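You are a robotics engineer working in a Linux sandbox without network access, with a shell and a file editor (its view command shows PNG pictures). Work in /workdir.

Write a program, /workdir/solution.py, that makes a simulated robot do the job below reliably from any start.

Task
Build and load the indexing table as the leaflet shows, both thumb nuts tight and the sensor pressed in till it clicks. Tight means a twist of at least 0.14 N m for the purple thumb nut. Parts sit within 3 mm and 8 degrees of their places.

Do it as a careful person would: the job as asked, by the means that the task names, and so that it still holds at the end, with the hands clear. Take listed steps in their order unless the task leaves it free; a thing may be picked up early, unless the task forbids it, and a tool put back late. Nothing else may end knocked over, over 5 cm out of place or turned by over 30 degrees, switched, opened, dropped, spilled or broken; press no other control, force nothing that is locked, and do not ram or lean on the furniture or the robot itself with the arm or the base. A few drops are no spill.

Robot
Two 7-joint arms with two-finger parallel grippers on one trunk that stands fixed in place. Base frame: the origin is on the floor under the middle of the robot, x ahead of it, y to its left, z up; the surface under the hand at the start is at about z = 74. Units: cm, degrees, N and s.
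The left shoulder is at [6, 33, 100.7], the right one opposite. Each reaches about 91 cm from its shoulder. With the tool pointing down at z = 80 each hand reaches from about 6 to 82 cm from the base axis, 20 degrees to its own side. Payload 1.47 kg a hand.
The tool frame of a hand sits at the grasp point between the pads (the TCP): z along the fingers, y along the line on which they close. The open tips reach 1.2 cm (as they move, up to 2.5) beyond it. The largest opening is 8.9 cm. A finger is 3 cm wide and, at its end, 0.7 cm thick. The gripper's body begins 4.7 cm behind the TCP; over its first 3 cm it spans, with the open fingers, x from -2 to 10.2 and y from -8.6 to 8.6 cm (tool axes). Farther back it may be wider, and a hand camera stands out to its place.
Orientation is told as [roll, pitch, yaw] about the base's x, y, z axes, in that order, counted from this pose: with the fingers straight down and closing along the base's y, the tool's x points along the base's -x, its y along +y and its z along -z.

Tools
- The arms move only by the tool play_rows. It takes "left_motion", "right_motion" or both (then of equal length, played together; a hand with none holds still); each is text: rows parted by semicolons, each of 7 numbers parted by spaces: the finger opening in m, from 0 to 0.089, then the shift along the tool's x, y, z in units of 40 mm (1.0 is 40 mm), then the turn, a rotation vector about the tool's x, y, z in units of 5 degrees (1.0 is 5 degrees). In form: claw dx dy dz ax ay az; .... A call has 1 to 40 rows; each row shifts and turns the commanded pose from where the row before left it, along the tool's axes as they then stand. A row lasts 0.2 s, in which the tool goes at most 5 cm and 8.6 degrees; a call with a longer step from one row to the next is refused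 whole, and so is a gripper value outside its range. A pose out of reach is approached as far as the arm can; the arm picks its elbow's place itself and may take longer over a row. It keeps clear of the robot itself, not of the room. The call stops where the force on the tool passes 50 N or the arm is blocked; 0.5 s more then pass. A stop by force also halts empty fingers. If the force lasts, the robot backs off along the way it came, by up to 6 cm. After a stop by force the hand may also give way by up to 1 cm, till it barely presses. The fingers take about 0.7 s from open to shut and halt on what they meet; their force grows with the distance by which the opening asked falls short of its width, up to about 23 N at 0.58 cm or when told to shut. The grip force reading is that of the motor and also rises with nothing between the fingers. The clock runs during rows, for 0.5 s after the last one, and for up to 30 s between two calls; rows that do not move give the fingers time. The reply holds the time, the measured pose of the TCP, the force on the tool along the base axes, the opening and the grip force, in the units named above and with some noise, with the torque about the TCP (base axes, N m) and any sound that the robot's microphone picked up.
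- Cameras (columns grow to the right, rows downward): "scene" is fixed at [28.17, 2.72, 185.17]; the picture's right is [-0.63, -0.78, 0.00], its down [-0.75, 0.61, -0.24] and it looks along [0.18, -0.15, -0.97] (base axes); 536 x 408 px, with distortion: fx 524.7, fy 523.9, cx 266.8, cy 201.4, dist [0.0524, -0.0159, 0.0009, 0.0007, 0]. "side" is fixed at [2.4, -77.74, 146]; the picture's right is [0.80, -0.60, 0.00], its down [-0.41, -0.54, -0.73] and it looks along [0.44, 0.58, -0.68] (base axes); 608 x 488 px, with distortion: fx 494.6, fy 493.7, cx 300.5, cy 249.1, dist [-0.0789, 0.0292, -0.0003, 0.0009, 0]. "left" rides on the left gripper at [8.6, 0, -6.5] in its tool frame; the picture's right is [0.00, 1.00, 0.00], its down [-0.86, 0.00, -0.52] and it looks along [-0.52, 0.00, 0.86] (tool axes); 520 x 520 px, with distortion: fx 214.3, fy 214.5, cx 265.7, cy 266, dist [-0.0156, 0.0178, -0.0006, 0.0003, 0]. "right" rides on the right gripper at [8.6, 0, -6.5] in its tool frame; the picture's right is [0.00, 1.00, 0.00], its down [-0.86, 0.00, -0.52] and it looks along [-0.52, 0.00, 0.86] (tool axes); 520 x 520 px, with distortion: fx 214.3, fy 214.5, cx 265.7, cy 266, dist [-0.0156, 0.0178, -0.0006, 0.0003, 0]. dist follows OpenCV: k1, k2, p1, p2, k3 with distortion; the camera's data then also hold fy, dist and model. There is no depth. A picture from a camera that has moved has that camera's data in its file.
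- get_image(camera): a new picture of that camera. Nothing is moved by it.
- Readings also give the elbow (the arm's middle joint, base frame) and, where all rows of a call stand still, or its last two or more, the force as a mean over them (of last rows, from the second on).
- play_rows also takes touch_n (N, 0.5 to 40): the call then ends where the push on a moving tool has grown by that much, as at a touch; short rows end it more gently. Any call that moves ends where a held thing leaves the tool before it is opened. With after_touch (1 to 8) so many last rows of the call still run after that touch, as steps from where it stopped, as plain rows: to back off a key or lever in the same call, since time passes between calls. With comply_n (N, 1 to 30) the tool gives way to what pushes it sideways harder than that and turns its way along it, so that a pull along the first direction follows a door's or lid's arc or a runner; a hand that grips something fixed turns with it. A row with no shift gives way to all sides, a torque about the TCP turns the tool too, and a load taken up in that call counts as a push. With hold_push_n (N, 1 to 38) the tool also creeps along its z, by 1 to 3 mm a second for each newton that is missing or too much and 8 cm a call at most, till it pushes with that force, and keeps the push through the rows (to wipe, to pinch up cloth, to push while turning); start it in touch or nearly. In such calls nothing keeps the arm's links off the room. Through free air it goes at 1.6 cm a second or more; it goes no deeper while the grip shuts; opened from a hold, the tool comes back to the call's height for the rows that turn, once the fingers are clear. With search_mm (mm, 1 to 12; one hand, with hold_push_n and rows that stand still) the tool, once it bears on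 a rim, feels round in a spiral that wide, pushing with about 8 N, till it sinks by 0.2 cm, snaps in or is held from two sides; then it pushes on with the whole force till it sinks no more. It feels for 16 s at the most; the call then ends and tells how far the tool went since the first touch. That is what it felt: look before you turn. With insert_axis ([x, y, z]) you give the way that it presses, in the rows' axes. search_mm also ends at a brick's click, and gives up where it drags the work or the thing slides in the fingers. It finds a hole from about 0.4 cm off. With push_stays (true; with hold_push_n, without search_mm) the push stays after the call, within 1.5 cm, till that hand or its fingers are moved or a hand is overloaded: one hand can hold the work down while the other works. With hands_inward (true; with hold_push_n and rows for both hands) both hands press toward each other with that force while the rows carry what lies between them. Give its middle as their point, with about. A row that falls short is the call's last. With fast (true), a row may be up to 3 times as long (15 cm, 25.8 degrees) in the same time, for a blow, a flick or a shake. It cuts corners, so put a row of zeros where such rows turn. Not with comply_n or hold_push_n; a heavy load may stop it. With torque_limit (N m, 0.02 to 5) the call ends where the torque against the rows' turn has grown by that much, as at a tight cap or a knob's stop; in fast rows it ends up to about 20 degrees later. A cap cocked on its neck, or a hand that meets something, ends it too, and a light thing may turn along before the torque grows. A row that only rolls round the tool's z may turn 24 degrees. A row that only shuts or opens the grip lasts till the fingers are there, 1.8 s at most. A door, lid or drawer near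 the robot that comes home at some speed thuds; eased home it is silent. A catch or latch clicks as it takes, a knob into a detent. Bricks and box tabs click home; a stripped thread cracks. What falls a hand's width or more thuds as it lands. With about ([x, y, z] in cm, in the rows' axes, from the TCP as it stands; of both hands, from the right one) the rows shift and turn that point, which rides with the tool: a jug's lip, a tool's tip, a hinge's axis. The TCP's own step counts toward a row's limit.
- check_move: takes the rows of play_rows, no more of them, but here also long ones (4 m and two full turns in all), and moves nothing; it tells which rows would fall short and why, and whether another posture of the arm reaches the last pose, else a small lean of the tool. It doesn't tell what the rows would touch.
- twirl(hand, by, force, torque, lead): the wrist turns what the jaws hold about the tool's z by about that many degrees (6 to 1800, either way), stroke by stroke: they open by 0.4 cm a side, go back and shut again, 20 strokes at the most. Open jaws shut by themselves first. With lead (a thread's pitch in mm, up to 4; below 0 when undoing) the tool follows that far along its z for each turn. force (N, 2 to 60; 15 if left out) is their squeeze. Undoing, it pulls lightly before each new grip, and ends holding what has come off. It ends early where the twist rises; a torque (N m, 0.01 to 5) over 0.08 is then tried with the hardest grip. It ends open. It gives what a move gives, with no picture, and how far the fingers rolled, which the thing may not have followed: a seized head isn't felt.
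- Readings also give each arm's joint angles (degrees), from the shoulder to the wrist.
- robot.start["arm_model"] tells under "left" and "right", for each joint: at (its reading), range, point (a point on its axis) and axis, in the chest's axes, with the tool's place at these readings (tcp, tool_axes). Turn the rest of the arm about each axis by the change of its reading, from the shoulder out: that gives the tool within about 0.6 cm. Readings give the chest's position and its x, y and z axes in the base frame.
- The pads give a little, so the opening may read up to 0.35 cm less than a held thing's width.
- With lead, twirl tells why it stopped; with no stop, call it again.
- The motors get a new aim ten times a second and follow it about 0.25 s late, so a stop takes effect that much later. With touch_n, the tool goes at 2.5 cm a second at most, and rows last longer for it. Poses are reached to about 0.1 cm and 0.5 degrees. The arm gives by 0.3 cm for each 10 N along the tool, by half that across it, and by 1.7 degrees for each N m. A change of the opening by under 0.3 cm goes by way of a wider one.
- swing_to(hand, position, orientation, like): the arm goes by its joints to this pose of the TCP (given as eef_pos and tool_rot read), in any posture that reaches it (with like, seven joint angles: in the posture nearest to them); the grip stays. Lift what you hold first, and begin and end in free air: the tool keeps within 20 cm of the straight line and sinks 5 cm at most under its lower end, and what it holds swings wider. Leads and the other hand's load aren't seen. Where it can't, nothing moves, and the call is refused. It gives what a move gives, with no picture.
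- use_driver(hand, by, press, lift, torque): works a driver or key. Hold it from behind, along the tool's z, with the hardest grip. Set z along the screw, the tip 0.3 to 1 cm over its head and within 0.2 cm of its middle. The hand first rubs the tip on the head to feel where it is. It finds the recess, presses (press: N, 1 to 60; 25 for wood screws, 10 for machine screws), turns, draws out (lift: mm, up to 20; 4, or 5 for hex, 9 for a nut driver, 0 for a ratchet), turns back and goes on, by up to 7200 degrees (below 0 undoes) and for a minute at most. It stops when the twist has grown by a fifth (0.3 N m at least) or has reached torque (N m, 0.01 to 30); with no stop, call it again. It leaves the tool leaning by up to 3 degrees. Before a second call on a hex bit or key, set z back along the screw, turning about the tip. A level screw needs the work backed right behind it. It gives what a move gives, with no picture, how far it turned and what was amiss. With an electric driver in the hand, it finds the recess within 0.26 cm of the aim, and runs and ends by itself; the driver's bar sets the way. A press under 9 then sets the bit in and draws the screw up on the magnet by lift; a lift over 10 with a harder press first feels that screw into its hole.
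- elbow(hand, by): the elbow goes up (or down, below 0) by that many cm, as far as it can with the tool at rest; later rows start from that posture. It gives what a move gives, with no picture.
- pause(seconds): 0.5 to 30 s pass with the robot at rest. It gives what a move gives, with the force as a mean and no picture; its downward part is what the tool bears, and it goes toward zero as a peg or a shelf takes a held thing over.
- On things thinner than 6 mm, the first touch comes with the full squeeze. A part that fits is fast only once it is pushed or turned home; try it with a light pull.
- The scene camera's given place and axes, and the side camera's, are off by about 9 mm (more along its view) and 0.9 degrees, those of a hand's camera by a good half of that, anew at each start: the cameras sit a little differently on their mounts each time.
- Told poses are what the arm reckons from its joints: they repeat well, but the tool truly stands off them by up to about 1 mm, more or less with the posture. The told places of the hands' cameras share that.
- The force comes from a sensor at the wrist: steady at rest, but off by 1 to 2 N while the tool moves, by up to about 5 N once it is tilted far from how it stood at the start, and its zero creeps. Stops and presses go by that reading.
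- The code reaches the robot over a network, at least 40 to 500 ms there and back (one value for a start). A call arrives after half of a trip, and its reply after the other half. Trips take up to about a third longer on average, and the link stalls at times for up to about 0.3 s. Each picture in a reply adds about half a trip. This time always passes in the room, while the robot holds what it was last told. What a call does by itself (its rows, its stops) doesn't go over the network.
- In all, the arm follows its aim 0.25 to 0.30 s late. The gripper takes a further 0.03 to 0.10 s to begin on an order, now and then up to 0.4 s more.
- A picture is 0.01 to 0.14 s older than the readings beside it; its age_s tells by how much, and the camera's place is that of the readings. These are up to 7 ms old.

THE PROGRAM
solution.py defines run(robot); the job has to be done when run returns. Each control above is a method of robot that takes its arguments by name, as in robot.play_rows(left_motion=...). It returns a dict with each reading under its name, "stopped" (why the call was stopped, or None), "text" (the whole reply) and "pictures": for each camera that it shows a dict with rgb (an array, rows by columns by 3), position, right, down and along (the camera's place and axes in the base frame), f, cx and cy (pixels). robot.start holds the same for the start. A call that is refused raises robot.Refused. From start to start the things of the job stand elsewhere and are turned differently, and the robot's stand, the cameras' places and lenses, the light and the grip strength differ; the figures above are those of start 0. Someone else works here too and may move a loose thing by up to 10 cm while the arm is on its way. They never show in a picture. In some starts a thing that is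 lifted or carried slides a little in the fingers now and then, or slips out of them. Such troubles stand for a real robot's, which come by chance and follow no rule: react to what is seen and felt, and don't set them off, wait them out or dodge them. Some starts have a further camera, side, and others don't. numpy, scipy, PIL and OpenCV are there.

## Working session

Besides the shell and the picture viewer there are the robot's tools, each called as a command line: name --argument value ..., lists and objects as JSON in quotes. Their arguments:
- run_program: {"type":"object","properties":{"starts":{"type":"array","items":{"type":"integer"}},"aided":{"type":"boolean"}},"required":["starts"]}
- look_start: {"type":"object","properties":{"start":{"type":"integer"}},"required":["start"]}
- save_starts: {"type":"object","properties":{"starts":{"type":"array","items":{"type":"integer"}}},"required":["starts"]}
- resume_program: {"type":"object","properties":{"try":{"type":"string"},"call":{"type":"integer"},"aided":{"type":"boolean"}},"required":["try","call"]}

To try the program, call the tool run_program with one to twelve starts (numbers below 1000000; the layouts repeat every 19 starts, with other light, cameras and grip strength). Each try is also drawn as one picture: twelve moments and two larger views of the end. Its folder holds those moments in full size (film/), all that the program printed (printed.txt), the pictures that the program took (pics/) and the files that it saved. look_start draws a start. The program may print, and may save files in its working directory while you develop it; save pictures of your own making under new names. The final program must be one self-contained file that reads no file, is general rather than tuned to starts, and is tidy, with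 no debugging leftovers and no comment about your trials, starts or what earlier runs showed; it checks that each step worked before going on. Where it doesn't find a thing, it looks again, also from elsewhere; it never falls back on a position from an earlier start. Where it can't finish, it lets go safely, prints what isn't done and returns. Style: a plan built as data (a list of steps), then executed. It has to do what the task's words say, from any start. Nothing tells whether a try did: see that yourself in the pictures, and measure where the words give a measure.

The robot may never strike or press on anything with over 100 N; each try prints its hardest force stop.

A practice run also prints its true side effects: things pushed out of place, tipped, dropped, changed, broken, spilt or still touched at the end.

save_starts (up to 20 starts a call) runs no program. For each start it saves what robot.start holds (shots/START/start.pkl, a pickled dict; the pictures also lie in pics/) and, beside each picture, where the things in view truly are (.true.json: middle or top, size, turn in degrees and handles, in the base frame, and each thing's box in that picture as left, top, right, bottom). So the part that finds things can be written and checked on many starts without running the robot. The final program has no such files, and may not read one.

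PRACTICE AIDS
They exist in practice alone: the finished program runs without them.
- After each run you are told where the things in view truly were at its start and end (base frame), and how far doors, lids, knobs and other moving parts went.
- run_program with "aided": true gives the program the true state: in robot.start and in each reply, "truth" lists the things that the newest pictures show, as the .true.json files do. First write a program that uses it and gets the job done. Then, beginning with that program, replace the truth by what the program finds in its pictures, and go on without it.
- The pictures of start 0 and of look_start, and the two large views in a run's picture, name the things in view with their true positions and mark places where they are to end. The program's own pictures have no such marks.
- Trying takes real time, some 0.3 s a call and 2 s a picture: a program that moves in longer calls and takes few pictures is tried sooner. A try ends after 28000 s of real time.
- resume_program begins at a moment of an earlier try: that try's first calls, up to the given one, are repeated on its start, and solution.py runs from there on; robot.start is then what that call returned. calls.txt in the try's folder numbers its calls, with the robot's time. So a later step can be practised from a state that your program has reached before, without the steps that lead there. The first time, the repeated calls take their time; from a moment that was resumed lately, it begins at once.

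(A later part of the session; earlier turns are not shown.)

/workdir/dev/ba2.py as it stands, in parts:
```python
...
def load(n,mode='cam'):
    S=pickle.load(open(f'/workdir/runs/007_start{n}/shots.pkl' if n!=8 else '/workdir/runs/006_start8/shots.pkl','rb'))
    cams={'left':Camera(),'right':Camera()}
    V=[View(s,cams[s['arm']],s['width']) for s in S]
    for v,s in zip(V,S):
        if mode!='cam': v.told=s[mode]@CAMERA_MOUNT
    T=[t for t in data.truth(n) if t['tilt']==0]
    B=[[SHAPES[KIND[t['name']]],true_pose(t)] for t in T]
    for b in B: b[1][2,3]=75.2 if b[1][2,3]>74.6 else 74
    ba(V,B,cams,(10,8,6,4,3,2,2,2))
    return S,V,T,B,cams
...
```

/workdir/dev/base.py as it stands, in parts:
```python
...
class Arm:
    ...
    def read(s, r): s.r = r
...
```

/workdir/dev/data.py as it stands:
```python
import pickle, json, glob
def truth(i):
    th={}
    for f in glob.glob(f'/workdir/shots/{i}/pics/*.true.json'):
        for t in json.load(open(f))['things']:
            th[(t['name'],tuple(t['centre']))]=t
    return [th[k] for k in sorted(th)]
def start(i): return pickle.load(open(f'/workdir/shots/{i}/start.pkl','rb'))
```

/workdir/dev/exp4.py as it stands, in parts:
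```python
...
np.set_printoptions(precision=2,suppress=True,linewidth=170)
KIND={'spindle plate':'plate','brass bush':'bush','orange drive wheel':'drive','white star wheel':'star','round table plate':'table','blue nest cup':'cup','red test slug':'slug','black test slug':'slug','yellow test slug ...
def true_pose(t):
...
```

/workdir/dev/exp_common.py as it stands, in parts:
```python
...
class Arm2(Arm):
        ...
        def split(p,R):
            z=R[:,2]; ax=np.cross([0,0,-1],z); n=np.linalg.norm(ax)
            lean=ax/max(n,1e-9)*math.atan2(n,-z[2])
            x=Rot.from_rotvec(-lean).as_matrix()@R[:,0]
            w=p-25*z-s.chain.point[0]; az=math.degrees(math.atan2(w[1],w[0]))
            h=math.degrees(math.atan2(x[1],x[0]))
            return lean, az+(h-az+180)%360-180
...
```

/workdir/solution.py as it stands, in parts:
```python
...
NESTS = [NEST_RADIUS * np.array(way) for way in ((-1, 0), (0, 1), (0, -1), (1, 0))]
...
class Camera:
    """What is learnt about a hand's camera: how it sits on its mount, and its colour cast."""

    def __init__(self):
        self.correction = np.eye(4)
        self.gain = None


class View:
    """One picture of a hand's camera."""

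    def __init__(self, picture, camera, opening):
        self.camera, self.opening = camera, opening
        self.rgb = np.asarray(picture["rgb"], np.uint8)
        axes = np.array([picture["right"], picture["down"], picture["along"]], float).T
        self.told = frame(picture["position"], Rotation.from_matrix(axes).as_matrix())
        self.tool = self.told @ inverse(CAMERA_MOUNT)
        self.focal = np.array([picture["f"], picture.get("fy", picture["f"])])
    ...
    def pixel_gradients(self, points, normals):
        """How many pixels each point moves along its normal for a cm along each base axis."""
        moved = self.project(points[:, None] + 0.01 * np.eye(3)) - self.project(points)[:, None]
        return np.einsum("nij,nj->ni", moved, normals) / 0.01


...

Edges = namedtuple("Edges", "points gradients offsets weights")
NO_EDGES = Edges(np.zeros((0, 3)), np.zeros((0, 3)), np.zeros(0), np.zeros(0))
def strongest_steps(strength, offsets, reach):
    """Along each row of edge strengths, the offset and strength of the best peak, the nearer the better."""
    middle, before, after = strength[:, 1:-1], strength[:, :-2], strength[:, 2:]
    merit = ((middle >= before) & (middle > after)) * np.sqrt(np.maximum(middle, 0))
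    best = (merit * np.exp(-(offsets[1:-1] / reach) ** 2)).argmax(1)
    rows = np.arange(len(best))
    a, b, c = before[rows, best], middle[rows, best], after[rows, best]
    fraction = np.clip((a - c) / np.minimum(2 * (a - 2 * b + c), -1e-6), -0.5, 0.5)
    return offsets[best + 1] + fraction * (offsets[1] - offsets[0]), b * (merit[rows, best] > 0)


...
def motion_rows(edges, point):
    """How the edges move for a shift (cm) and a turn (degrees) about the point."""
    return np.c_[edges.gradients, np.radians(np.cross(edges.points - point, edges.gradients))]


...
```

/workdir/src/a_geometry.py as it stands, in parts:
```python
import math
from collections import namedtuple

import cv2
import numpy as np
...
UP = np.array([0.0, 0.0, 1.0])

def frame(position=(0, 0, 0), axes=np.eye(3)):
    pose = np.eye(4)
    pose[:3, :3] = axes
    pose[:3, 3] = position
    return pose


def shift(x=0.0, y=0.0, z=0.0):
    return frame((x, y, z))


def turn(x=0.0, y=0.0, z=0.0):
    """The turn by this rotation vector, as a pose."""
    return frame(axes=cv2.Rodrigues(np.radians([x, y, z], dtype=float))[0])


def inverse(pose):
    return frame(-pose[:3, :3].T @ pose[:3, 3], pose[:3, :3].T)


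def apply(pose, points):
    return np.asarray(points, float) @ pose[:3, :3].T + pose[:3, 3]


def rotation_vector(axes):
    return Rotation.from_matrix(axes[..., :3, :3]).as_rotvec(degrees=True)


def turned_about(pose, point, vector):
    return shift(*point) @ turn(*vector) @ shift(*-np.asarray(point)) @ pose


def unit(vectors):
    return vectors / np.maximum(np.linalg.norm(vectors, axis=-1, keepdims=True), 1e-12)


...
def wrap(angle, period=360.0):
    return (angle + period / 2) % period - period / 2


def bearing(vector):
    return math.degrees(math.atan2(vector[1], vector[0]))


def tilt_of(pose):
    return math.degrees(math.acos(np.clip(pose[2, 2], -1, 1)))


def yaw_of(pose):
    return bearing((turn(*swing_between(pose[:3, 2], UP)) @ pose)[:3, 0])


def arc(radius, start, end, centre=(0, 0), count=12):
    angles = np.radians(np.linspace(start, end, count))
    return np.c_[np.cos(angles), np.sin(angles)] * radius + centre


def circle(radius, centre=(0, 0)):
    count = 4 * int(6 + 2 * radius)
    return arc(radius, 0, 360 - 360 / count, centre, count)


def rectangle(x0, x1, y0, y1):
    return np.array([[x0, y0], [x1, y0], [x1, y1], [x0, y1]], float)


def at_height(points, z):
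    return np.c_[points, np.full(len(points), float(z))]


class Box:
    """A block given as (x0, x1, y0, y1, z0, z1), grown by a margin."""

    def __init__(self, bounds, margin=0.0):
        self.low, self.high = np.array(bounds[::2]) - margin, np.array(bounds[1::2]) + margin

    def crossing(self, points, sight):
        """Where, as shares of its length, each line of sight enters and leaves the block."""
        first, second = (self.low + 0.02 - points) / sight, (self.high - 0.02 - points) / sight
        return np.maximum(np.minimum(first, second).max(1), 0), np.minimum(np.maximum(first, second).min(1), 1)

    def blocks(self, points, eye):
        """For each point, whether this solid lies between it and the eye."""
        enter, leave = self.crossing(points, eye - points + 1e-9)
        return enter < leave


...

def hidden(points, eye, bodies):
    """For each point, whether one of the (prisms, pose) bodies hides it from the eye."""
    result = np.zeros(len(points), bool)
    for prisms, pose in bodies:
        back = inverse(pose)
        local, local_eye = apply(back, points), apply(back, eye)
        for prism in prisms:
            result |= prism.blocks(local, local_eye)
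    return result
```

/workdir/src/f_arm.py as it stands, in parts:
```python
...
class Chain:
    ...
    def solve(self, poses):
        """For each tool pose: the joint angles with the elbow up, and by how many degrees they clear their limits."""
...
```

View /tmp/a.png

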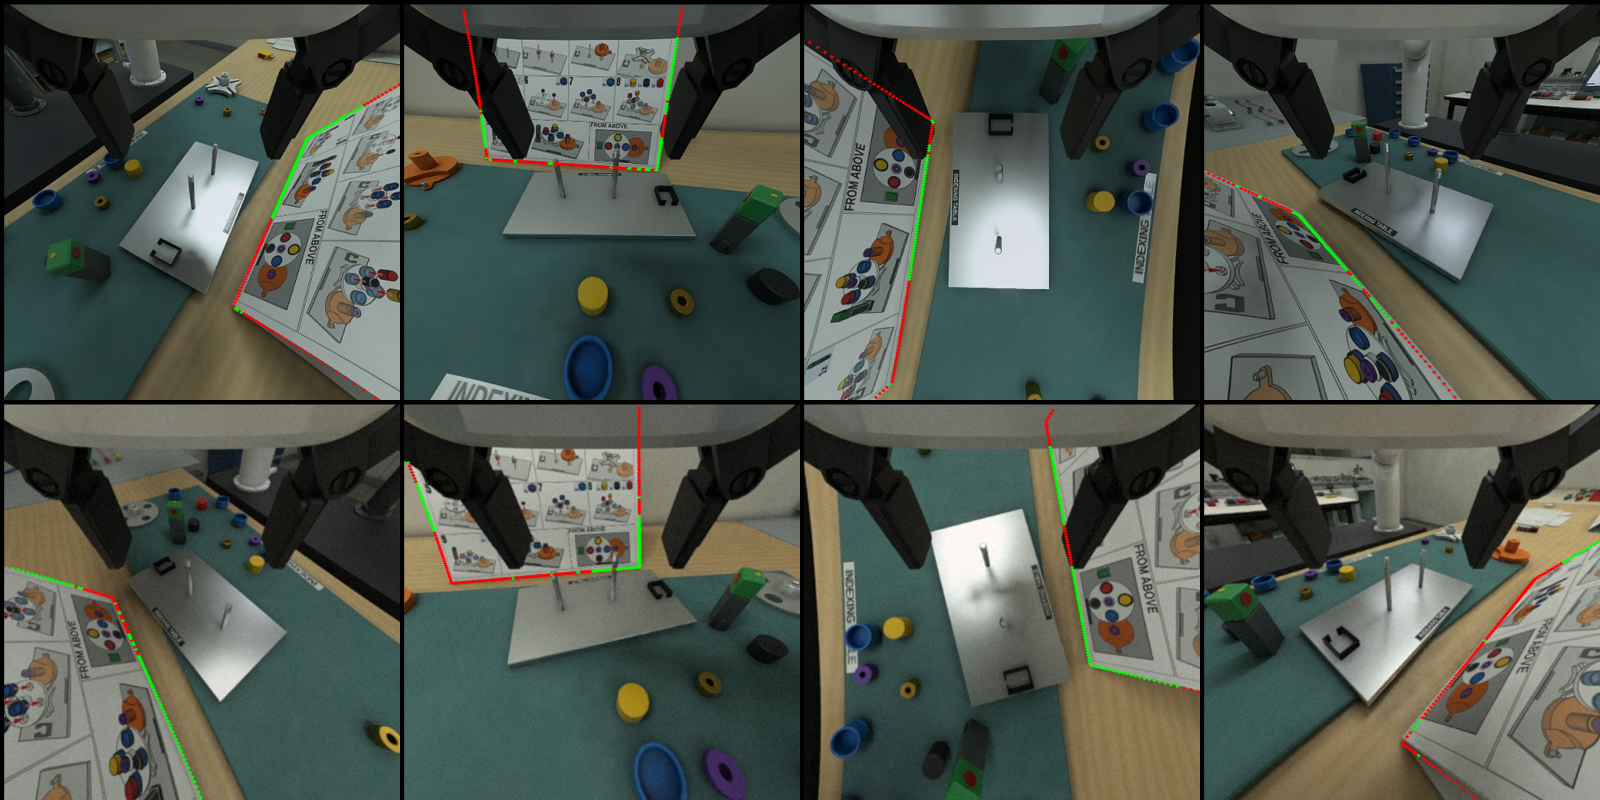

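```bash
cd /workdir; mkdir -p old; cp -r src old/src_v0; cp dev/lib.py old/; python - <<'E'
s=open('src/a_geometry.py').read()
s=s.replace("from collections import namedtuple\n","from collections import namedtuple\nfrom functools import cached_property, lru_cache\n")
a=s.index("class Box:")
s=s[:a]+'''def spaced(start, end, spacing):
    return np.linspace(start, end, math.ceil(np.linalg.norm(np.subtract(end, start)) / spacing) + 1)


def lattice(*axes):
    return np.stack(np.meshgrid(*axes, indexing="ij"), -1).reshape(-1, len(axes))


class Box:
    """A block given as (x0, x1, y0, y1, z0, z1), grown by a margin."""

    def __init__(self, bounds, margin=0.0):
        self.low, self.high = np.array(bounds[::2]) - margin, np.array(bounds[1::2]) + margin
        self.corners = lattice(*zip(self.low, self.high))

    def skin(self, spacing):
        points = lattice(*(spaced(low, high, spacing) for low, high in zip(self.low, self.high)))
        return points[((points == self.low) | (points == self.high)).any(1)]


class Prism:
    """An outline with holes, drawn up from z0 to z1. `edges` names those that show in pictures."""

    def __init__(self, outline, z0, z1, holes=(), edges="top bottom sides", bevel=0.0):
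        self.outline, self.z0, self.z1, self.holes = outline, z0, z1, list(holes)
        self.edges = edges.split()
        self.corners = np.r_[at_height(outline, z0), at_height(outline, z1)]
        self.low, self.high = self.corners.min(0), self.corners.max(0)
        self.size = np.linalg.norm(self.high - self.low)
        self.cell = max(0.03, self.size / 500)
        cells = np.ceil((self.high - self.low)[1::-1] / self.cell).astype(int) + 1
        self.solid = cv2.erode(self.drawn(cells, self.low[:2], self.cell), np.ones((3, 3)), borderValue=0) > 0
        self.rim_points, self.rim_tangents = self._rims(bevel)

    def drawn(self, cells, origin, cell, pose=np.eye(4)):
        """The prism from above, as a picture."""
        picture = np.zeros(cells, np.uint8)
        for loop, value in [(self.outline, 1)] + [(hole, 0) for hole in self.holes]:
            pixels = (apply(pose, at_height(loop, 0))[:, :2] - origin) / cell
            cv2.fillPoly(picture, [np.round(pixels * 16).astype(np.int32)], value, shift=4)
        return picture

    def _rims(self, bevel):
        rim = self.outline - bevel * unit(self.outline - self.outline.mean(0))
        loops = [(loop, self.z1 - bevel) for loop in [rim] + self.holes if "top" in self.edges]
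        loops += [(rim, self.z0 + bevel)] * ("bottom" in self.edges)
        points, tangents = [np.zeros((0, 3))], [np.zeros((0, 3))]
        for loop, z in loops:
            loop = at_height(loop, z)
            for start, end in zip(loop, np.roll(loop, -1, 0)):
                count = math.ceil(np.linalg.norm(end - start) / max(0.45, self.size / 50))
                points.append(start + np.outer((np.arange(count) + 0.5) / count, end - start))
                tangents.append(np.tile(unit(end - start), (count, 1)))
        return np.concatenate(points), np.concatenate(tangents)

    @cached_property
    def skin(self):
        """Points that cover the surface densely."""
        stride = max(int(0.1 / self.cell), 1)
        face = np.argwhere(self.solid[::stride, ::stride])[:, ::-1] * stride * self.cell + self.low[:2]
        rim = np.concatenate([spaced(*ends, 0.1) for ends in zip(self.outline, np.roll(self.outline, -1, 0))])
        walls = [at_height(rim, z) for z in spaced(self.z0, self.z1, 0.1)]
        return np.concatenate([at_height(face, self.z0), at_height(face, self.z1), *walls])

    def edge_samples(self, eye):
        """Points and directions along the rims, and along the sides' outline as seen from the eye."""
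        if "sides" not in self.edges:
            return self.rim_points, self.rim_tangents
        step, sight = np.roll(self.outline, -1, 0) - self.outline, eye[:2] - self.outline
        facing = step[:, 1] * sight[:, 0] > step[:, 0] * sight[:, 1]
        feet = self.outline[facing != np.roll(facing, 1)]
        heights = np.arange(self.z0 + 0.2, self.z1 - 0.1, 0.3)
        sides = np.c_[np.repeat(feet, len(heights), 0), np.tile(heights, len(feet))]
        return np.r_[self.rim_points, sides], np.r_[self.rim_tangents, np.tile(UP, (len(sides), 1))]

    def blocks(self, points, eye):
        """For each point, whether this solid lies between it and the eye."""
        sight = eye - points + 1e-9
        first, second = (self.low + 0.02 - points) / sight, (self.high - 0.02 - points) / sight
        enter = np.maximum(np.minimum(first, second).max(1), 0.3 / np.linalg.norm(sight, axis=1))
        leave = np.minimum(np.maximum(first, second).min(1), 1)
        blocked = enter < leave
        if blocked.any():
            share = enter[blocked, None] + (leave - enter)[blocked, None] * np.linspace(0, 1, 12)
            path = points[blocked, None, :2] + share[..., None] * sight[blocked, None, :2]
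            cells = np.round((path - self.low[:2]) / self.cell).astype(int)
            blocked[blocked] = self.solid[cells[..., 1], cells[..., 0]].any(1)
        return blocked


'''+s[s.index("def hidden("):]
open('src/a_geometry.py','w').write(s)
E
cat > src/b_parts.py <<'E'


# ---------------------------------------------------------------- the shapes of the things and of the hand

BENCH, MAT_TOP, PLATE_TOP = 74.0, 75.2, 76.4
BORE = 0.44
TABLE_SPINDLE, DRIVE_SPINDLE, SOCKET = -2.4, 6.085, -11.1   # along the spindle plate
NEST_RADIUS = 4.2
SENSOR_NEST, BACK_NEST, LABEL_NEST, DRIVE_NEST = NESTS = NEST_RADIUS * np.array([(-1, 0), (0, 1), (0, -1), (1, 0)])
ROUND = 15   # the period of a round part: the step in which headings are tried


class Kind:
    """A shape that stands on its origin and repeats every `period` degrees about its z axis.

    Its first prism is the one searched for in pictures. The fingers close on the `band` of its height,
    which is `width` wide; a `wheel` has a flange under that band. `tilts` are those it may lie in.
    """

    def __init__(self, prisms, period, width=0.0, band=(0, 0), tilts=(), wheel=False, convex=True):
        self.prisms, self.period, self.band, self.tilts = prisms, period, band, tilts
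        self.wheel, self.convex = wheel, convex
        self.widths = np.atleast_1d(width)
        self.corners = np.concatenate([prism.corners for prism in prisms])
        self.height = self.corners[:, 2].max()
        self.radius = np.linalg.norm(self.corners[:, :2], axis=1).max()
        self.middle = (prisms[0].z0 + prisms[0].z1) / 2
        self.reversible = len(prisms) == 1


def ring(radius, z0, z1, bore=BORE, edges="top bottom sides", bevel=0.03):
    return Prism(circle(radius), z0, z1, [circle(bore)] if bore else [], edges, bevel)


def star_outline():
    slot = np.r_[[[5.85, -1.22], [5.97, -0.45]], arc(0.45, 270, 90, (2.45, 0), 7), [[5.97, 0.45], [5.85, 1.22]]]
    quarter = np.r_[arc(4.76, 219, 141, (8.485, 0), 14), apply(turn(z=45), at_height(slot, 0))[:, :2]]
    return np.concatenate([apply(turn(z=angle), at_height(quarter, 0))[:, :2] for angle in (0, 90, 180, 270)])


def socket_outline():
    half = np.array([[1.45, -1.85], [1.45, 1.85], [0.55, 1.85], [0.55, 1.5], [1.1, 1.5], [1.1, -1.5]])
    return np.r_[half, half[::-1] * (-1, 1)] + (SOCKET, 0)


MAT = Kind([Prism(rectangle(-16, 16, -40, 40), 0, 1.2, edges="top")], 180)
LEAFLET = Kind([Prism(rectangle(0, 29.7, -21, 21), -0.2, 0, edges="top")], 360)
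LEAFLET_SLOPE = 62.0
PLATE = Kind([Prism(rectangle(-13.4, 13.4, -7.5, 7.5), 0, 1.2, edges="top"),
              Prism(rectangle(-4.27, 4.27, -7.23, -6.22), 1.19, 1.2, edges="top"),
              Prism(socket_outline(), 1.2, 2.4),
              Prism(circle(0.4, (TABLE_SPINDLE, 0)), 1.2, 10.0, edges="sides"),
              Prism(circle(0.4, (DRIVE_SPINDLE, 0)), 1.2, 8.5, edges="sides")], 360)
BUSH = Kind([ring(1.1, 0, 1.6)], ROUND, 2.2, (0, 1.6), (30, 60, 90))
DRIVE = Kind([Prism(np.r_[arc(4.7, 8.6, 351.4, count=56), arc(0.7, -90, 90, (6, 0), 9)], 0, 0.6),
              Prism(np.r_[arc(4.7, 45, 315, count=48), arc(6.15, 208, 152, (8.485, 0))], 0.6, 1.6, edges="top sides"),
              ring(1.4, 1.6, 4.5, edges="top sides"),
              Prism(circle(0.3, (6, 0)), 0.6, 1.6, edges="sides")], 360, 2.8, (1.6, 4.5), wheel=True)
STAR = Kind([Prism(star_outline(), 0.7, 1.5),
             ring(1.6, 0, 3.4, edges="sides"),
             Prism(rectangle(-0.9, 0.9, -0.9, 0.9), 3.4, 4.2, [circle(BORE)], "top")],
            90, 3.2, (1.5, 3.4), wheel=True, convex=False)
TABLE = Kind([Prism(circle(6.2), 0, 0.8, [circle(1.23, nest) for nest in NESTS], "top"),
              ring(1.55, 0.8, 2.6, 0.5, edges="top sides")], 90, 3.1, (0.8, 2.6), wheel=True)
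NUT = Kind([ring(1.25, 0, 1.5)], ROUND, 2.5, (0, 1.5), (30, 60, 90))
CUP = Kind([ring(1.85, 0.7, 1.1, 0, "bottom sides"), ring(1.85, 1.1, 2.3, 1.6, "top sides"), ring(1.18, 0, 0.7, 0)],
           ROUND, 3.7, (0.7, 2.3), (25, 55, 90, 135, 180))
SLUG = Kind([ring(1.48, 0, 2.4, 0)], ROUND, 2.96, (0, 2.4), (30, 60, 90))
SENSOR = Kind([Prism(rectangle(-1.05, 1.05, -1.47, 1.47), 6.5, 9.1),
               Prism(rectangle(-1.05, 1.05, -1.47, 1.47), 0, 6.5)], 360, (3.0, 2.2), (0, 9.1), (30, 45, 60, 75, 90))
SENSOR_MARKS = [((1.15, 0, 7.75), "red"), ((-0.6, 0, 9.15), "orange yellow")]   # its lens and its lamp


def tip_reach(opening):
    """How far the fingertips stand out beyond the TCP; the fingers swing on links."""
    return math.sqrt(5.5 ** 2 - (opening / 2 - 0.9) ** 2) - 3.0


def finger_boxes(opening, gap=0.0):
    """The room that the fingers take while each opens by a further gap, from the tips up, in the tool's frame."""
    pad, tip = opening / 2, tip_reach(opening)
    levels = [(0.75, 0.0, 1.2), (1.3, 1.2, 4.2), (2.2, 4.2, 5.3), (3.4, 5.3, 6.6), (4.2, 6.6, 9.5)]
    return [(-1.6, 1.6, *sorted((side * pad, side * (pad + gap + thickness))), tip - upper, tip - lower)
            for thickness, lower, upper in levels for side in (-1, 1)]


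HAND_BOXES = [(-3.0, 3.0, -5.3, 5.3, -8.0, -4.7), (-5.8, 3.8, -5.3, 5.3, -24.0, -8.0),
              (7.2, 10.3, -1.7, 1.7, -8.0, -5.2), (3.8, 11.2, -1.7, 1.7, -12.5, -7.5)]
E
cat > src/c_vision.py <<'E'


# ---------------------------------------------------------------- pictures

CAMERA_MOUNT = frame((8.63, 0, -6.47), np.array([[0, -0.856, -0.517], [1, 0, 0], [0, -0.517, 0.856]]))
MAT_RGB = np.array([62.0, 92.0, 88.0])
COLOURS = {   # ranges of hue, saturation and brightness, in a picture that is balanced on the mat
    "red": ((-25, 12), (0.33, 1), (25, 999)),
    "orange": ((13, 31), (0.5, 1), (35, 999)),
    "yellow": ((34, 66), (0.55, 1), (25, 999)),
    "green": ((105, 152), (0.3, 1), (25, 999)),
    "teal": ((158, 190), (0.17, 0.6), (30, 999)),
    "blue": ((198, 236), (0.22, 1), (20, 999)),
    "purple": ((242, 305), (0.2, 1), (20, 999)),
    "grey": ((0, 360), (0, 0.16), (70, 999)),
    "black": ((0, 360), (0, 0.21), (0, 115)),
}


class Camera:
    """What is learnt about a hand's camera: how it sits on its mount, and its colour cast."""

    def __init__(self):
        self.correction = np.eye(4)
        self.gain = np.ones(3)

    def balance(self, views):
        pixels = np.concatenate([view.smooth[::3, ::3].reshape(-1, 3) for view in views])
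        red, green, blue = pixels.T
        teal = (green > 1.2 * red) & (blue > 1.1 * red) & (blue < 1.25 * green) & (green > 30)
        if teal.any():
            self.gain = MAT_RGB / np.median(pixels[teal], 0)


class View:
    """One picture of a hand's camera."""

    def __init__(self, picture, camera, opening):
        self.camera, self.opening = camera, opening
        axes = np.array([picture["right"], picture["down"], picture["along"]], float).T
        self.told = frame(picture["position"], Rotation.from_matrix(axes).as_matrix())
        self.tool = self.told @ inverse(CAMERA_MOUNT)
        self.focal = np.array([picture["f"], picture.get("fy", picture["f"])])
        self.centre = np.array([picture["cx"], picture["cy"]])
        self.lens = np.array(picture.get("dist", np.zeros(5)), float)
        self.smooth = cv2.GaussianBlur(np.asarray(picture["rgb"], np.float32), (0, 0), 0.7)
        self.masks = {}

    @property
    def pose(self):
        return self.told @ self.camera.correction

    @property
    def eye(self):
        return self.pose[:3, 3]

    def project(self, points):
        local = apply(inverse(self.pose), points)
        depth = np.maximum(local[..., 2], 0.01)
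        x, y = np.clip(local[..., 0] / depth, -9, 9), np.clip(local[..., 1] / depth, -9, 9)
        k1, k2, p1, p2, k3 = self.lens
        r = np.minimum(x * x + y * y, 3.2)
        radial = 1 + r * (k1 + r * (k2 + r * k3))
        return np.stack([x * radial + 2 * p1 * x * y + p2 * (r + 2 * x * x),
                         y * radial + 2 * p2 * x * y + p1 * (r + 2 * y * y)], -1) * self.focal + self.centre

    @cached_property
    def clear(self):
        """The part of the picture that the gripper leaves free."""
        clear = np.pad(np.ones(np.subtract(self.smooth.shape[:2], 8), np.uint8), 4)
        for box in finger_boxes(self.opening + 0.2) + HAND_BOXES[:1]:
            pixels = self.project(apply(self.tool, Box(box, 0.12).corners))
            cv2.fillConvexPoly(clear, cv2.convexHull(np.round(pixels).astype(np.int32)), 0)
        return clear > 0

    def shows(self, pixels):
        cells = np.clip(np.round(pixels).astype(int), 0, np.array(self.clear.shape[::-1]) - 1)
        return self.clear[cells[..., 1], cells[..., 0]]

    def mask(self, colours):
        """Where the picture has one of these colours, from 0 to 1."""
        if colours not in self.masks:
            hue, saturation, value = cv2.split(cv2.cvtColor(self.smooth * np.float32(self.camera.gain), cv2.COLOR_RGB2HSV))
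            found = [((hue - h0) % 360 <= h1 - h0) & (s0 <= saturation) & (saturation <= s1) & (v0 <= value) & (value <= v1)
                     for (h0, h1), (s0, s1), (v0, v1) in map(COLOURS.get, colours.split())]
            self.masks[colours] = cv2.GaussianBlur(np.any(found, 0).astype(np.float32), (0, 0), 0.9)
        return self.masks[colours]

    def pixel_gradients(self, points, normals):
        """How many pixels each point moves along its normal for a cm along each base axis."""
        moved = self.project(points[:, None] + 0.01 * np.eye(3)) - self.project(points)[:, None]
        return np.einsum("nij,nj->ni", moved, normals) / 0.01


def sample(picture, pixels):
    flat = np.asarray(pixels, np.float32).reshape(len(pixels), -1, 2)
    values = cv2.remap(picture, flat[..., 0], flat[..., 1], cv2.INTER_LINEAR, borderMode=cv2.BORDER_REPLICATE)
    return values.reshape(pixels.shape[:-1] + picture.shape[2:])


def colour_share(views, points, colours):
    """For each point, the share of the views that show it in one of these colours."""
    pixels = [view.project(points) for view in views]
    shown = [view.shows(each) for view, each in zip(views, pixels)]
    hits = sum(sample(view.mask(colours), each) * seen for view, each, seen in zip(views, pixels, shown))
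    return hits / np.maximum(sum(shown), 1)


class Chart:
    """Several views laid on level planes: a thing shows sharply on the plane of its own height."""

    def __init__(self, views, bounds, cell=0.3):
        self.views, self.cell = views, cell
        self.grid = np.stack(np.meshgrid(np.arange(*bounds[:2], cell), np.arange(*bounds[2:], cell), [0.0]), -1)[:, :, 0]
        self.sights, self.shares = {}, {}

    def sight(self, view, z):
        if (view, z) not in self.sights:
            pixels = view.project(self.grid + z * UP)
            steep = np.linalg.norm(self.grid[..., :2] - view.eye[:2], axis=2) < 1.5 * (view.eye[2] - BENCH)
            self.sights[view, z] = pixels.astype(np.float32), view.shows(pixels) & steep
        return self.sights[view, z]

    def share(self, colours, z):
        if (colours, z) not in self.shares:
            sights = [self.sight(view, z) for view in self.views]
            hits = sum(sample(view.mask(colours), pixels) * seen for view, (pixels, seen) in zip(self.views, sights))
            self.shares[colours, z] = np.float32(hits / np.maximum(sum(seen for _, seen in sights), 2.3))
        return self.shares[colours, z]

    def contrast(self, colours, z, prism, pose):
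        """At each place, how much more of the colour lies inside the prism's outline than around it."""
        half = math.ceil((np.linalg.norm(apply(pose, prism.corners)[:, :2], axis=1).max() + 1.5) / self.cell)
        fine = self.cell / 3
        inside = prism.drawn((6 * half + 3,) * 2, -(3 * half + 1) * fine, fine, pose)
        around = (cv2.distanceTransform(1 - inside, cv2.DIST_L2, 3) * fine < 1.3) & (inside == 0)
        kernel = (inside / inside.sum() - around / around.sum()).reshape(2 * half + 1, 3, -1, 3).sum((1, 3))
        return cv2.filter2D(self.share(colours, z), -1, np.float32(kernel), borderType=cv2.BORDER_CONSTANT)

    def peaks(self, scores, poses, least):
        """The best places in a stack of score pictures, each with the pose that belongs to its picture."""
        best = np.max(scores, 0)
        while best.max() > least:
            cell = np.unravel_index(best.argmax(), best.shape)
            yield shift(*self.grid[cell]) @ poses[int(np.argmax([score[cell] for score in scores]))]
            best[np.linalg.norm(self.grid - self.grid[cell], axis=2) < 7 * self.cell] = 0


# ---------------------------------------------------------------- fitting shapes to pictures

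Edges = namedtuple("Edges", "points gradients offsets weights")
NO_EDGES = Edges(np.zeros((0, 3)), np.zeros((0, 3)), np.zeros(0), np.zeros(0))
FIXED = 0.002
FREE, ON_LEVEL = (0.5, 0.5, 0.5, 3, 3, 3), (1, 1, FIXED, FIXED, FIXED, 5)


def joined(edges):
    return Edges(*map(np.concatenate, zip(NO_EDGES, *edges)))


def steps_across(picture, pixels, normals, reach):
    """How a picture changes from pixel to pixel along each normal, and at what offsets."""
    offsets = np.arange(-math.ceil(reach) - 1.5, math.ceil(reach) + 2)
    line = pixels[:, None] + offsets[:, None] * normals[:, None]
    profile = sum(sample(picture, line + side * normals[:, None, ::-1] * (1, -1)) for side in (-1, 0, 1)) / 3
    return np.diff(profile, axis=1), offsets[1:] - 0.5


def strongest_steps(strength, offsets, reach):
    """Along each row of edge strengths, the offset and strength of the best peak, the nearer the better."""
    middle, before, after = strength[:, 1:-1], strength[:, :-2], strength[:, 2:]
    merit = ((middle >= before) & (middle > after)) * np.sqrt(np.maximum(middle, 0))
    best = (merit * np.exp(-(offsets[1:-1] / reach) ** 2)).argmax(1)
    rows = np.arange(len(best))
    a, b, c = before[rows, best], middle[rows, best], after[rows, best]
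    fraction = np.clip((a - c) / np.minimum(2 * (a - 2 * b + c), -1e-6), -0.5, 0.5)
    return offsets[best + 1] + fraction * (offsets[1] - offsets[0]), b * (merit[rows, best] > 0)


def by_edges(pieces, others=()):
    """A matcher that pairs the visible edges of (prisms, place) pieces with the colour steps in a picture."""
    def match(view, pose, reach):
        bodies = [(prisms, pose @ place) for prisms, place in pieces]
        found = [(place, *prism.edge_samples(apply(inverse(place), view.eye))) for prisms, place in bodies for prism in prisms]
        points = np.concatenate([apply(place, each) for place, each, _ in found])
        tangents = np.concatenate([each @ place[:3, :3].T for place, _, each in found])
        seen = view.shows(view.project(points)) & ~hidden(points, view.eye, [*bodies, *others])
        if not seen.any():
            return NO_EDGES
        points, tangents = points[seen], tangents[seen]
        pixels = view.project(points)
        normals = unit(view.project(points + 0.01 * tangents) - pixels)[:, ::-1] * (1, -1)
        steps, offsets = steps_across(view.smooth, pixels, normals, reach)
        offset, strength = strongest_steps(np.linalg.norm(steps, axis=2), offsets, reach)
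        return Edges(points, view.pixel_gradients(points, normals), offset, np.clip((strength - 2) / 10, 0, 1))
    return match


def by_outline(corners, colours):
    """A matcher that pairs the outline of a convex shape with the border of its colour in a picture."""
    def match(view, pose, reach):
        points = apply(pose, corners)
        pixels = view.project(points)
        hull = cv2.convexHull(np.float32(pixels), returnPoints=False)[:, 0]
        points, sides = points[hull], pixels[np.roll(hull, -1)] - pixels[hull]
        lengths = np.r_[0, np.linalg.norm(sides, axis=1).cumsum()]
        share, side = np.modf(np.interp((np.arange(48) + 0.5) / 48 * lengths[-1], lengths, range(len(lengths))))
        side = side.astype(int) % len(hull)
        points = points[side] + share[:, None] * (np.roll(points, -1, 0) - points)[side]
        pixels, normals = view.project(points), unit(sides)[side, ::-1] * (1, -1)
        steps, offsets = steps_across(view.mask(colours), pixels, normals, reach)
        offset, strength = strongest_steps(-steps, offsets, reach)
        edges = Edges(points, view.pixel_gradients(points, normals), offset, np.clip(4 * strength, 0, 1))
        return Edges(*(each[view.shows(pixels)] for each in edges))
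    return match


def motion_rows(edges, point):
    """How the edges move for a shift (cm) and a turn (degrees) about the point."""
    return np.c_[edges.gradients, np.radians(np.cross(edges.points - point, edges.gradients))]


def solve_robustly(rows, edges, reach, spread, pull):
    """Least squares that discounts outliers; the less an unknown's spread, the more it is drawn to `pull`.

    Also gives the share of the edges that the pictures bear out.
    """
    step, stiffness = np.zeros(rows.shape[1]), 1 / np.square(spread)
    for width in max(reach / 3, 0.8) * np.array([4, 2, 1, 1]):
        weight = edges.weights / (1 + ((edges.offsets - rows @ step) / width) ** 2) ** 2
        step = np.linalg.solve(rows.T * weight @ rows + np.diag(stiffness), rows.T * weight @ edges.offsets + stiffness * pull)
    return step, float(np.mean(edges.weights * np.exp(-((edges.offsets - rows @ step) / (0.6 * reach)) ** 2)))


def nudged(pose, step):
    return shift(*step[:3]) @ turned_about(pose, pose[:3, 3], step[3:])


def fit(views, matchers, guess, spread, reaches):
    """Move a pose till it matches the views, looking less far (in pixels) each round.

    `spread` tells how far off the guess may be, in shifts and turns along the base's axes.
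    Gives the pose and its support, from 0 to 1.
    """
    pose, moved, support = guess, np.zeros(6), 0.0
    for reach in reaches:
        edges = joined(match(view, pose, reach) for view in views for match in matchers)
        if len(edges.points) < 10:
            return guess, 0.0
        step, support = solve_robustly(motion_rows(edges, pose[:3, 3]), edges, reach, spread, -moved)
        pose, moved = nudged(pose, step), moved + step
    return pose, support


def best_fit(fits):
    return max(fits, key=lambda each: each[1])


def calibrate(views, matchers, poses, reaches):
    """Find how the cameras sit on their mounts, together with the poses of things that stand level."""
    cameras = list(dict.fromkeys(view.camera for view in views))
    spread = np.r_[np.tile(ON_LEVEL, len(poses)), np.tile([0.1, 0.1, 0.1, 0.3, 0.3, 0.3], len(cameras))]
    for reach in reaches:
        found, rows = [], []
        for view in views:
            for index, (match, pose) in enumerate(zip(matchers, poses)):
                if np.linalg.norm(pose[:3, 3] - view.eye) < 42:
                    edges = match(view, pose, reach)
                    row = np.zeros((len(edges.points), len(poses) + len(cameras), 2, 3))
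                    row[:, index] = motion_rows(edges, pose[:3, 3]).reshape(-1, 2, 3) * [(1, 1, 0), (0, 0, 1)]
                    row[:, len(poses) + cameras.index(view.camera)] = \
                        -motion_rows(edges, view.eye).reshape(-1, 2, 3) @ view.pose[:3, :3]
                    found.append(edges)
                    rows.append(row.reshape(len(row), len(spread)))
        step, support = solve_robustly(np.concatenate(rows), joined(found), reach, spread, 0)
        steps = step.reshape(-1, 6)
        poses = [nudged(pose, step) for pose, step in zip(poses, steps)]
        for camera, step in zip(cameras, steps[len(poses):]):
            camera.correction = camera.correction @ shift(*step[:3]) @ turn(*step[3:])
    return poses, support
E
cat > src/d_scene.py <<'E'


# ---------------------------------------------------------------- what lies where

LEVELS = [75.0 + 1.2 * index for index in range(9)]   # the heights at which things are searched for
WORKSPACE = (14, 100, -80, 64)
LEAST_MERIT = 0.45


class Thing:
    """Its place is counted from its `base`, the thing that it is mounted on, or else in the base frame."""

    def __init__(self, name, kind, colour):
        self.name, self.kind, self.colour = name, kind, colour
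        self.base = self.place = None
        self.lost = True

    @property
    def pose(self):
        return self.place if self.base is None else self.base.pose @ self.place

    @property
    def middle(self):
        return apply(self.pose, self.kind.middle * UP)

    @property
    def body(self):
        return self.kind.prisms, self.pose

    def outlines(self):
        kind = self.kind
        if kind is SENSOR:
            return [by_outline(kind.prisms[0].corners, self.colour), by_outline(kind.corners, "green grey black")]
        return [by_outline(kind.corners if kind.tilts else kind.prisms[0].corners, self.colour)] * kind.convex


def attitudes(kind):
    """The ways in which a small thing may lie, as turns."""
    rolls, step = ((0, 90), 10) if kind is SENSOR else ((0,), 45)
    upright = [turn(z=yaw) for yaw in range(0, min(kind.period, 180), 30)]
    return upright + [turn(z=way) @ turn(y=tilt) @ turn(z=roll)
                      for tilt in kind.tilts for way in range(0, 360 if tilt < 180 else 1, step) for roll in rolls]


def levelled(pose, kind):
    """The pose stood upright on the nearest surface."""
    x, y, z = apply(pose, kind.middle * UP)
    ground = min((BENCH, MAT_TOP, PLATE_TOP), key=lambda level: abs(level + kind.middle - z))
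    return shift(x, y, ground) @ turn(z=yaw_of(pose))


def marks_seen(views, pose):
    """How clearly the sensor's lens and lamp show where this pose has them."""
    return sum(colour_share([view], apply(pose, [point]), colours)[0]
               for point, colours in SENSOR_MARKS for view in views
               if not hidden(apply(pose, [point]), view.eye, [(SENSOR.prisms, pose)])[0])


class Scene:
    def __init__(self, parts):
        self.mat, self.leaflet = Thing("mat", MAT, "teal"), Thing("leaflet", LEAFLET, "grey")
        self.plate = Thing("spindle plate", PLATE, "grey")
        self.things = {thing.name: thing for thing in [self.plate, *parts]}

    def known(self, without=None):
        return [thing for thing in self.things.values() if not thing.lost and thing is not without]

    def assembly(self, without=None):
        return [thing for thing in self.things.values() if (thing is self.plate or thing.base) and thing is not without]

    def edges_of(self, thing, others=()):
        group = self.assembly() if thing is self.plate and thing.place is not None else []
        pieces = [(each.kind.prisms, inverse(thing.pose) @ each.pose) for each in group]
        return by_edges(pieces or [(thing.kind.prisms, np.eye(4))], others)

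    def find_mat(self, views):
        chart, poses = Chart(views, WORKSPACE, 0.8), [shift(z=BENCH) @ turn(z=yaw) for yaw in range(-45, 46, 2)]
        scores = [chart.contrast("teal", MAT_TOP, MAT.prisms[0], pose) for pose in poses]
        for guess in islice(chart.peaks(scores, poses, 0.3), 1):
            self.mat.place, _ = fit(views, [self.edges_of(self.mat)], guess, ON_LEVEL, (8, 5, 3, 2))
            self.mat.lost = False

    def find_leaflet(self, views):
        """Its sides, which lean back, show sharply on the planes of their own heights."""
        chart, poses = Chart(views, WORKSPACE, 0.8), [turn(z=yaw) for yaw in range(-45, 46, 3)]
        strip = Prism(rectangle(0, 6, -21, 21), 0, 1)
        scores = [chart.contrast("grey", BENCH, strip, pose) for pose in poses]
        fits = [fit(views, [self.edges_of(self.leaflet)], shift(z=BENCH) @ guess @ turn(y=-LEAFLET_SLOPE),
                    ON_LEVEL, (14, 10, 7, 5, 3)) for guess in islice(chart.peaks(scores, poses, 0.15), 8)]
        if fits and best_fit(fits)[1] > 0.25:
            self.leaflet.place, self.leaflet.lost = best_fit(fits)[0], False

    def taken(self, point, thing):
        """Whether a point lies in the leaflet, with its printed parts, or in another thing that looks alike."""
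        if not self.leaflet.lost:
            _, across, before = apply(inverse(self.leaflet.pose), point)
            if abs(across) < 21.5 and before < 0.5:
                return True
        return any(np.linalg.norm((other.middle - point)[:2]) < min(other.kind.radius + 0.7, 5) for other in self.known(thing)
                   if other.colour == thing.colour and not (other in self.assembly() and not thing.kind.tilts))

    def guesses(self, thing, chart):
        kind = thing.kind
        levels = LEVELS if kind.tilts else LEVELS[1:2] if kind is PLATE else LEVELS[:3]
        yaws = [0] if kind.period == ROUND else range(0, kind.period, 60 if kind.tilts else 6)
        poses = [shift(z=z - kind.middle) @ turn(z=yaw) for z in levels for yaw in yaws]
        scores = [chart.contrast(thing.colour, z, kind.prisms[0], turn(z=yaw)) for z in levels for yaw in yaws]
        return (pose for pose in chart.peaks(scores, poses, 0.2) if not self.taken(apply(pose, kind.middle * UP), thing))

    def measure(self, thing, views, guess):
        """The pose of a thing near a guess, in whatever way it lies, and the merit of that fit from 0 to 1."""
        kind, middle = thing.kind, apply(guess, thing.kind.middle * UP)
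        near = [other.body for other in self.known(thing) if kind is not PLATE
                and np.linalg.norm(other.middle - middle) < other.kind.radius + kind.radius + 3]
        views = [view for view in views if view.shows(view.project(middle))]
        views = sorted(views, key=lambda view: np.linalg.norm(view.eye - middle))[:4]
        if len(views) < 2:
            return guess, 0.0
        outlines, edges = thing.outlines(), [self.edges_of(thing, near)]

        def refined(pose, spread):
            pose, support = fit(views, edges, pose, spread, (3, 2, 2) if kind.tilts else (9, 6, 4, 3, 2, 2))
            outline = fit(views, outlines, pose, [FIXED] * 6, (3,))[1] if kind.tilts else support
            return pose, (support + outline) / 2 - max(BENCH - 0.3 - apply(pose, kind.corners)[:, 2].min(), 0)

        starts = [guess] + [guess @ turn(z=180)] * (kind is PLATE)
        if kind.tilts:
            starts += [shift(*middle) @ attitude @ shift(z=-kind.middle) for attitude in attitudes(kind)]
        if kind is SENSOR:
            stem = np.outer(np.arange(0.5, 6.5), UP)
            starts[7:] = sorted((pose for pose in starts[7:] if BENCH < pose[2, 3] < PLATE_TOP + 2),
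                                key=lambda pose: -colour_share(views, apply(pose, stem), "grey black").sum())[:30]
        rough = sorted((fit(views, outlines, pose, FREE, (12, 7, 4, 3)) for pose in starts), key=lambda each: -each[1])
        pose, merit = best_fit(refined(pose, FREE) for pose, _ in rough[:6])
        upright = levelled(pose, kind)
        if abs(upright[2, 3] + kind.middle - apply(pose, kind.middle * UP)[2]) < 0.6:
            level = refined(fit(views, outlines, upright, ON_LEVEL, (5, 3))[0], ON_LEVEL)
            pose, merit = level if level[1] > merit - 0.06 else (pose, merit)
        return self.right_way_round(kind, views, pose), merit

    def right_way_round(self, kind, views, pose):
        if kind is SENSOR:
            return max((pose, pose @ turn(z=180)), key=lambda each: marks_seen(views, each))
        if kind.period != ROUND:
            return pose
        axis, middle = pose[:3, 2], apply(pose, kind.middle * UP)
        if kind.reversible:
            place = apply(inverse(self.mat.pose), middle)
            off_the_mat = self.mat.pose[:3, :3] @ unit(place - np.clip(place, MAT.prisms[0].low + 1, MAT.prisms[0].high - 1))
            axis = axis if axis @ (UP + 0.3 * off_the_mat) > 0 else -axis
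        upright = shift(*middle) @ turn(z=bearing(axis))
        return upright @ turn(y=math.degrees(math.acos(np.clip(axis[2], -1, 1)))) @ shift(z=-kind.middle)

    def find(self, thing, chart):
        """Search a chart for a thing. Tells whether it was found."""
        for guess in islice(self.guesses(thing, chart), 4):
            if self.refit(thing, chart.views, guess):
                return True
        return False

    def refit(self, thing, views, guess):
        pose, merit = self.measure(thing, views, guess)
        thing.lost = merit < LEAST_MERIT or self.taken(apply(pose, thing.kind.middle * UP), thing)
        if not thing.lost:
            thing.base, thing.place = None, pose
        thing.merit = merit #DEBUG
        return not thing.lost

    def calibrate_on_plate(self, views):
        """The plate's outline leaves open which way round it lies; its label, socket and spindles tell."""
        (pose,), _ = calibrate(views, self.plate.outlines(), [self.plate.pose], (25, 16, 10, 6))
        edges = [self.edges_of(self.plate)]
        pose, _ = best_fit(fit(views, edges, guess, ON_LEVEL, (6, 4)) for guess in (pose, pose @ turn(z=180)))
        (self.plate.place,), support = calibrate(views, edges, [pose], (6, 4, 3, 2, 2))
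        self.plate.lost = support < LEAST_MERIT
        self.plate.merit = support #DEBUG

    def calibrate_on_parts(self, views):
        level = [thing for thing in self.known() if tilt_of(thing.pose) < 0.1]
        poses, _ = calibrate(views, [self.edges_of(thing) for thing in level], [thing.pose for thing in level], (3, 2, 2, 2))
        for thing, pose in zip(level, poses):
            thing.place = pose
E
sed -i 's/^from functools import cached_property, lru_cache/&\nfrom itertools import islice/' src/a_geometry.py
cat > dev/lib.py <<'E'
import glob,pickle,json,sys,time
for f in sorted(glob.glob('/workdir/src/*.py')): exec(compile(open(f).read(),f,'exec'))
np.set_printoptions(precision=2,suppress=True,linewidth=170)
def overlay(view,bodies,centre,w=60,out=400,others=(),text=''):
    x,y=view.project(np.array(centre,float)) if centre is not None else (260,260); s=out/(2*w)
    M=np.array([[s,0,out/2-s*x],[0,s,out/2-s*y]])
    im=cv2.warpAffine((255*(view.smooth[:,:,::-1]/255)**.8).astype('u1'),M,(out,out),flags=cv2.INTER_CUBIC)
    for i,(pr,pose) in enumerate(bodies):
        e=by_edges([(pr,np.eye(4))],[b for j,b in enumerate(bodies) if j!=i]+list(others))(view,pose,2)
        if not len(e.points): continue
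        for p,o,wt in zip(view.project(e.points),e.offsets,e.weights):
            q=M@np.r_[p,1]; cv2.circle(im,(int(q[0]*16),int(q[1]*16)),16,(0,255,0) if abs(o)<1 and wt>.3 else (0,0,255),-1,cv2.LINE_AA,4)
    im=im[::-1,::-1].copy(); cv2.putText(im,text,(3,14),0,.45,(0,255,255),1); return im
def grid(ims,cols,name='/tmp/a.png'):
    ims=list(ims)
    while len(ims)%cols: ims.append(ims[0]*0)
    cv2.imwrite(name,np.vstack([np.hstack(ims[i:i+cols]) for i in range(0,len(ims),cols)]))
KIND={'spindle plate':(PLATE,'grey'),'brass bush':(BUSH,'yellow'),'orange drive wheel':(DRIVE,'orange'),'white star wheel':(STAR,'grey'),'round table plate':(TABLE,'grey'),'blue nest cup':(CUP,'blue'),'red test slug':(SLUG,'red'),'black test slug':(SLUG,'black'),'yellow test slug':(SLUG,'yellow'),'purple thumb nut':(NUT,'purple'),'green-headed sensor':(SENSOR,'green')}
def true_pose(t):
    k=KIND[t['name']][0]
    off={DRIVE:(1.0,0),SENSOR:(.08,.15)}.get(k,(0,0))
    return shift(*t['centre'])@turn(z=t['yaw'])@shift(-off[0],-off[1],-t['size'][2]/2)
def centre_of(th):
    off={DRIVE:(1.0,0),SENSOR:(.08,.15)}.get(th.kind,(0,0))
    return apply(th.pose,[*off,th.kind.height/2])
def compare(th,T):
    c=[t for t in T if KIND.get(t['name'])==(th.kind,th.colour)]
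    t=min(c,key=lambda t:np.linalg.norm(centre_of(th)-t['centre']))
    return centre_of(th)-t['centre'],tilt_of(th.pose),t['tilt'],(wrap(yaw_of(th.pose)-t['yaw'],th.kind.period) if th.kind.period>15 and t['tilt']<20 else 0)
def load_pic(path,cams,opening=3):
    j=json.load(open(path[:-4]+'.json')); j['rgb']=cv2.imread(path)[:,:,::-1].copy()
    return View(j,cams['left' if 'left' in path else 'right'],opening)
E
cat > dev/t.py <<'E'
from lib import *
import data
for n in map(int,sys.argv[1:]):
    S=pickle.load(open(f'/workdir/runs/007_start{n}/shots.pkl' if n!=8 else '/workdir/runs/006_start8/shots.pkl','rb'))
    cams={'left':Camera(),'right':Camera()}
    W={tag:[View(s,cams[s['arm']],s['width']) for s in S if s['tag']==tag] for tag in('survey','calib')}
    for c in cams.values(): c.balance([v for v in W['survey'] if v.camera is c])
    T=data.truth(n); sc=Scene([Thing(t['name']+str(i),*KIND[t['name']]) for i,t in enumerate(T) if 'spindle' not in t['name']])
    t0=time.time(); sc.find_mat(W['survey']); sc.find_leaflet(W['survey'])
    print(n,'mat',sc.mat.pose[:3,3],yaw_of(sc.mat.pose),'leaf',sc.leaflet.pose[:3,3],bearing(sc.leaflet.pose[:3,0]),time.time()-t0)
    sc.plate.place=levelled(next(sc.guesses(sc.plate,Chart(W['survey'],WORKSPACE,.5))),PLATE); print(compare(sc.plate,T),time.time()-t0)
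    V=W['survey']+W['calib']; sc.calibrate_on_plate(V); print(compare(sc.plate,T),sc.plate.merit,[(c.correction[:3,3],rotation_vector(c.correction)) for c in cams.values()],time.time()-t0)
    for v in V: del v.clear
    sc.find_mat(V); sc.find_leaflet(V)
    print(n,'mat',sc.mat.pose[:3,3],yaw_of(sc.mat.pose),'leaf',sc.leaflet.pose[:3,3],bearing(sc.leaflet.pose[:3,0]),time.time()-t0)
    ch=Chart(V,WORKSPACE)
    for th in sorted(sc.things.values(),key=lambda t:-t.kind.radius)[1:]:
        ok=sc.find(th,ch); print('  ',th.name,ok,round(getattr(th,'merit',0),2),*(np.round(x,2) for x in compare(th,T)) if ok else '',round(time.time()-t0,1))
    sc.calibrate_on_parts(V); print(compare(sc.plate,T),[(c.correction[:3,3],rotation_vector(c.correction)) for c in cams.values()],time.time()-t0)
    grid([overlay(v,[t.body for t in sc.known()+[sc.mat,sc.leaflet]],None,260,520) for v in W['survey']],3)
E
cd dev; python t.py 7
```

```text
7 mat [48.6  -6.65 74.  ] 0.32158423179098716 leaf [73.77 -9.85 74.  ] -2.585184534692905 0.762873649597168
(array([ 0.2, -0.1,  0. ]), 0.0, 0, -180.0) 1.096677541732788
(array([ 0.06,  0.05, -0.  ]), 2.1565179853261896e-05, 0, 0.08370476892434908) 0.7872487524895913 [(array([-0.1 ,  0.03,  0.75]), array([ 0.37, -0.1 ,  0.12])), (array([ 0.09,  0.36, -0.57]), array([0.39, 0.4 , 0.33]))] 1.5907928943634033
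7 mat [48.34 -6.8  74.  ] 0.0051120250032289484 leaf [73.53 -9.84 74.  ] -2.4483918895449714 2.643001079559326
   orange drive wheel8 True 0.77 [0.09 0.05 0.05] 0.0 0 0.35 5.5
   round table plate12 True 0.89 [0.11 0.09 0.  ] 0.0 0 0.28 6.1
   white star wheel14 True 0.83 [ 0.02  0.06 -0.  ] 0.0 0 -0.21 6.7
   blue nest cup1 True 0.81 [0.13 0.22 0.12] 23.95 13 0 9.3
   blue nest cup2 True 0.77 [ 0.04 -0.01  0.05] 0.0 0 0 10.0
   blue nest cup3 True 0.78 [0.03 0.07 0.05] 0.0 0 0 10.6
   blue nest cup4 True 0.68 [ 0.04 -0.01  0.05] 0.0 0 0 11.2
   green-headed sensor7 True 0.6 [0.11 0.18 0.  ] 75.36 75 0 13.2
   black test slug0 True 0.51 [ 0.06  0.02 -0.  ] 0.0 0 0 14.0
   red test slug11 True 0.91 [ 0.06  0.09 -0.  ] 0.0 0 0 14.8
   yellow test slug15 True 0.76 [-0.02  0.05  0.13] 3.39 0 0 15.6
   purple thumb nut9 True 0.72 [0.09 0.15 0.05] 0.0 0 0 16.4
   purple thumb nut10 True 0.67 [0.1  0.07 0.05] 0.0 0 0 17.0
   brass bush5 True 0.87 [0.09 0.12 0.  ] 0.0 0 0 17.5
   brass bush6 True 0.7 [ 0.09  0.11 -0.24] 89.8 90 0 18.0
(array([ 0.06,  0.05, -0.  ]), 2.1565179853261896e-05, 0, 0.0729802739490708) [(array([-0.07, -0.03,  0.76]), array([ 0.26, -0.19,  0.15])), (array([ 0.09,  0.32, -0.53]), array([0.32, 0.41, 0.3 ]))] 18.46546745300293
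```

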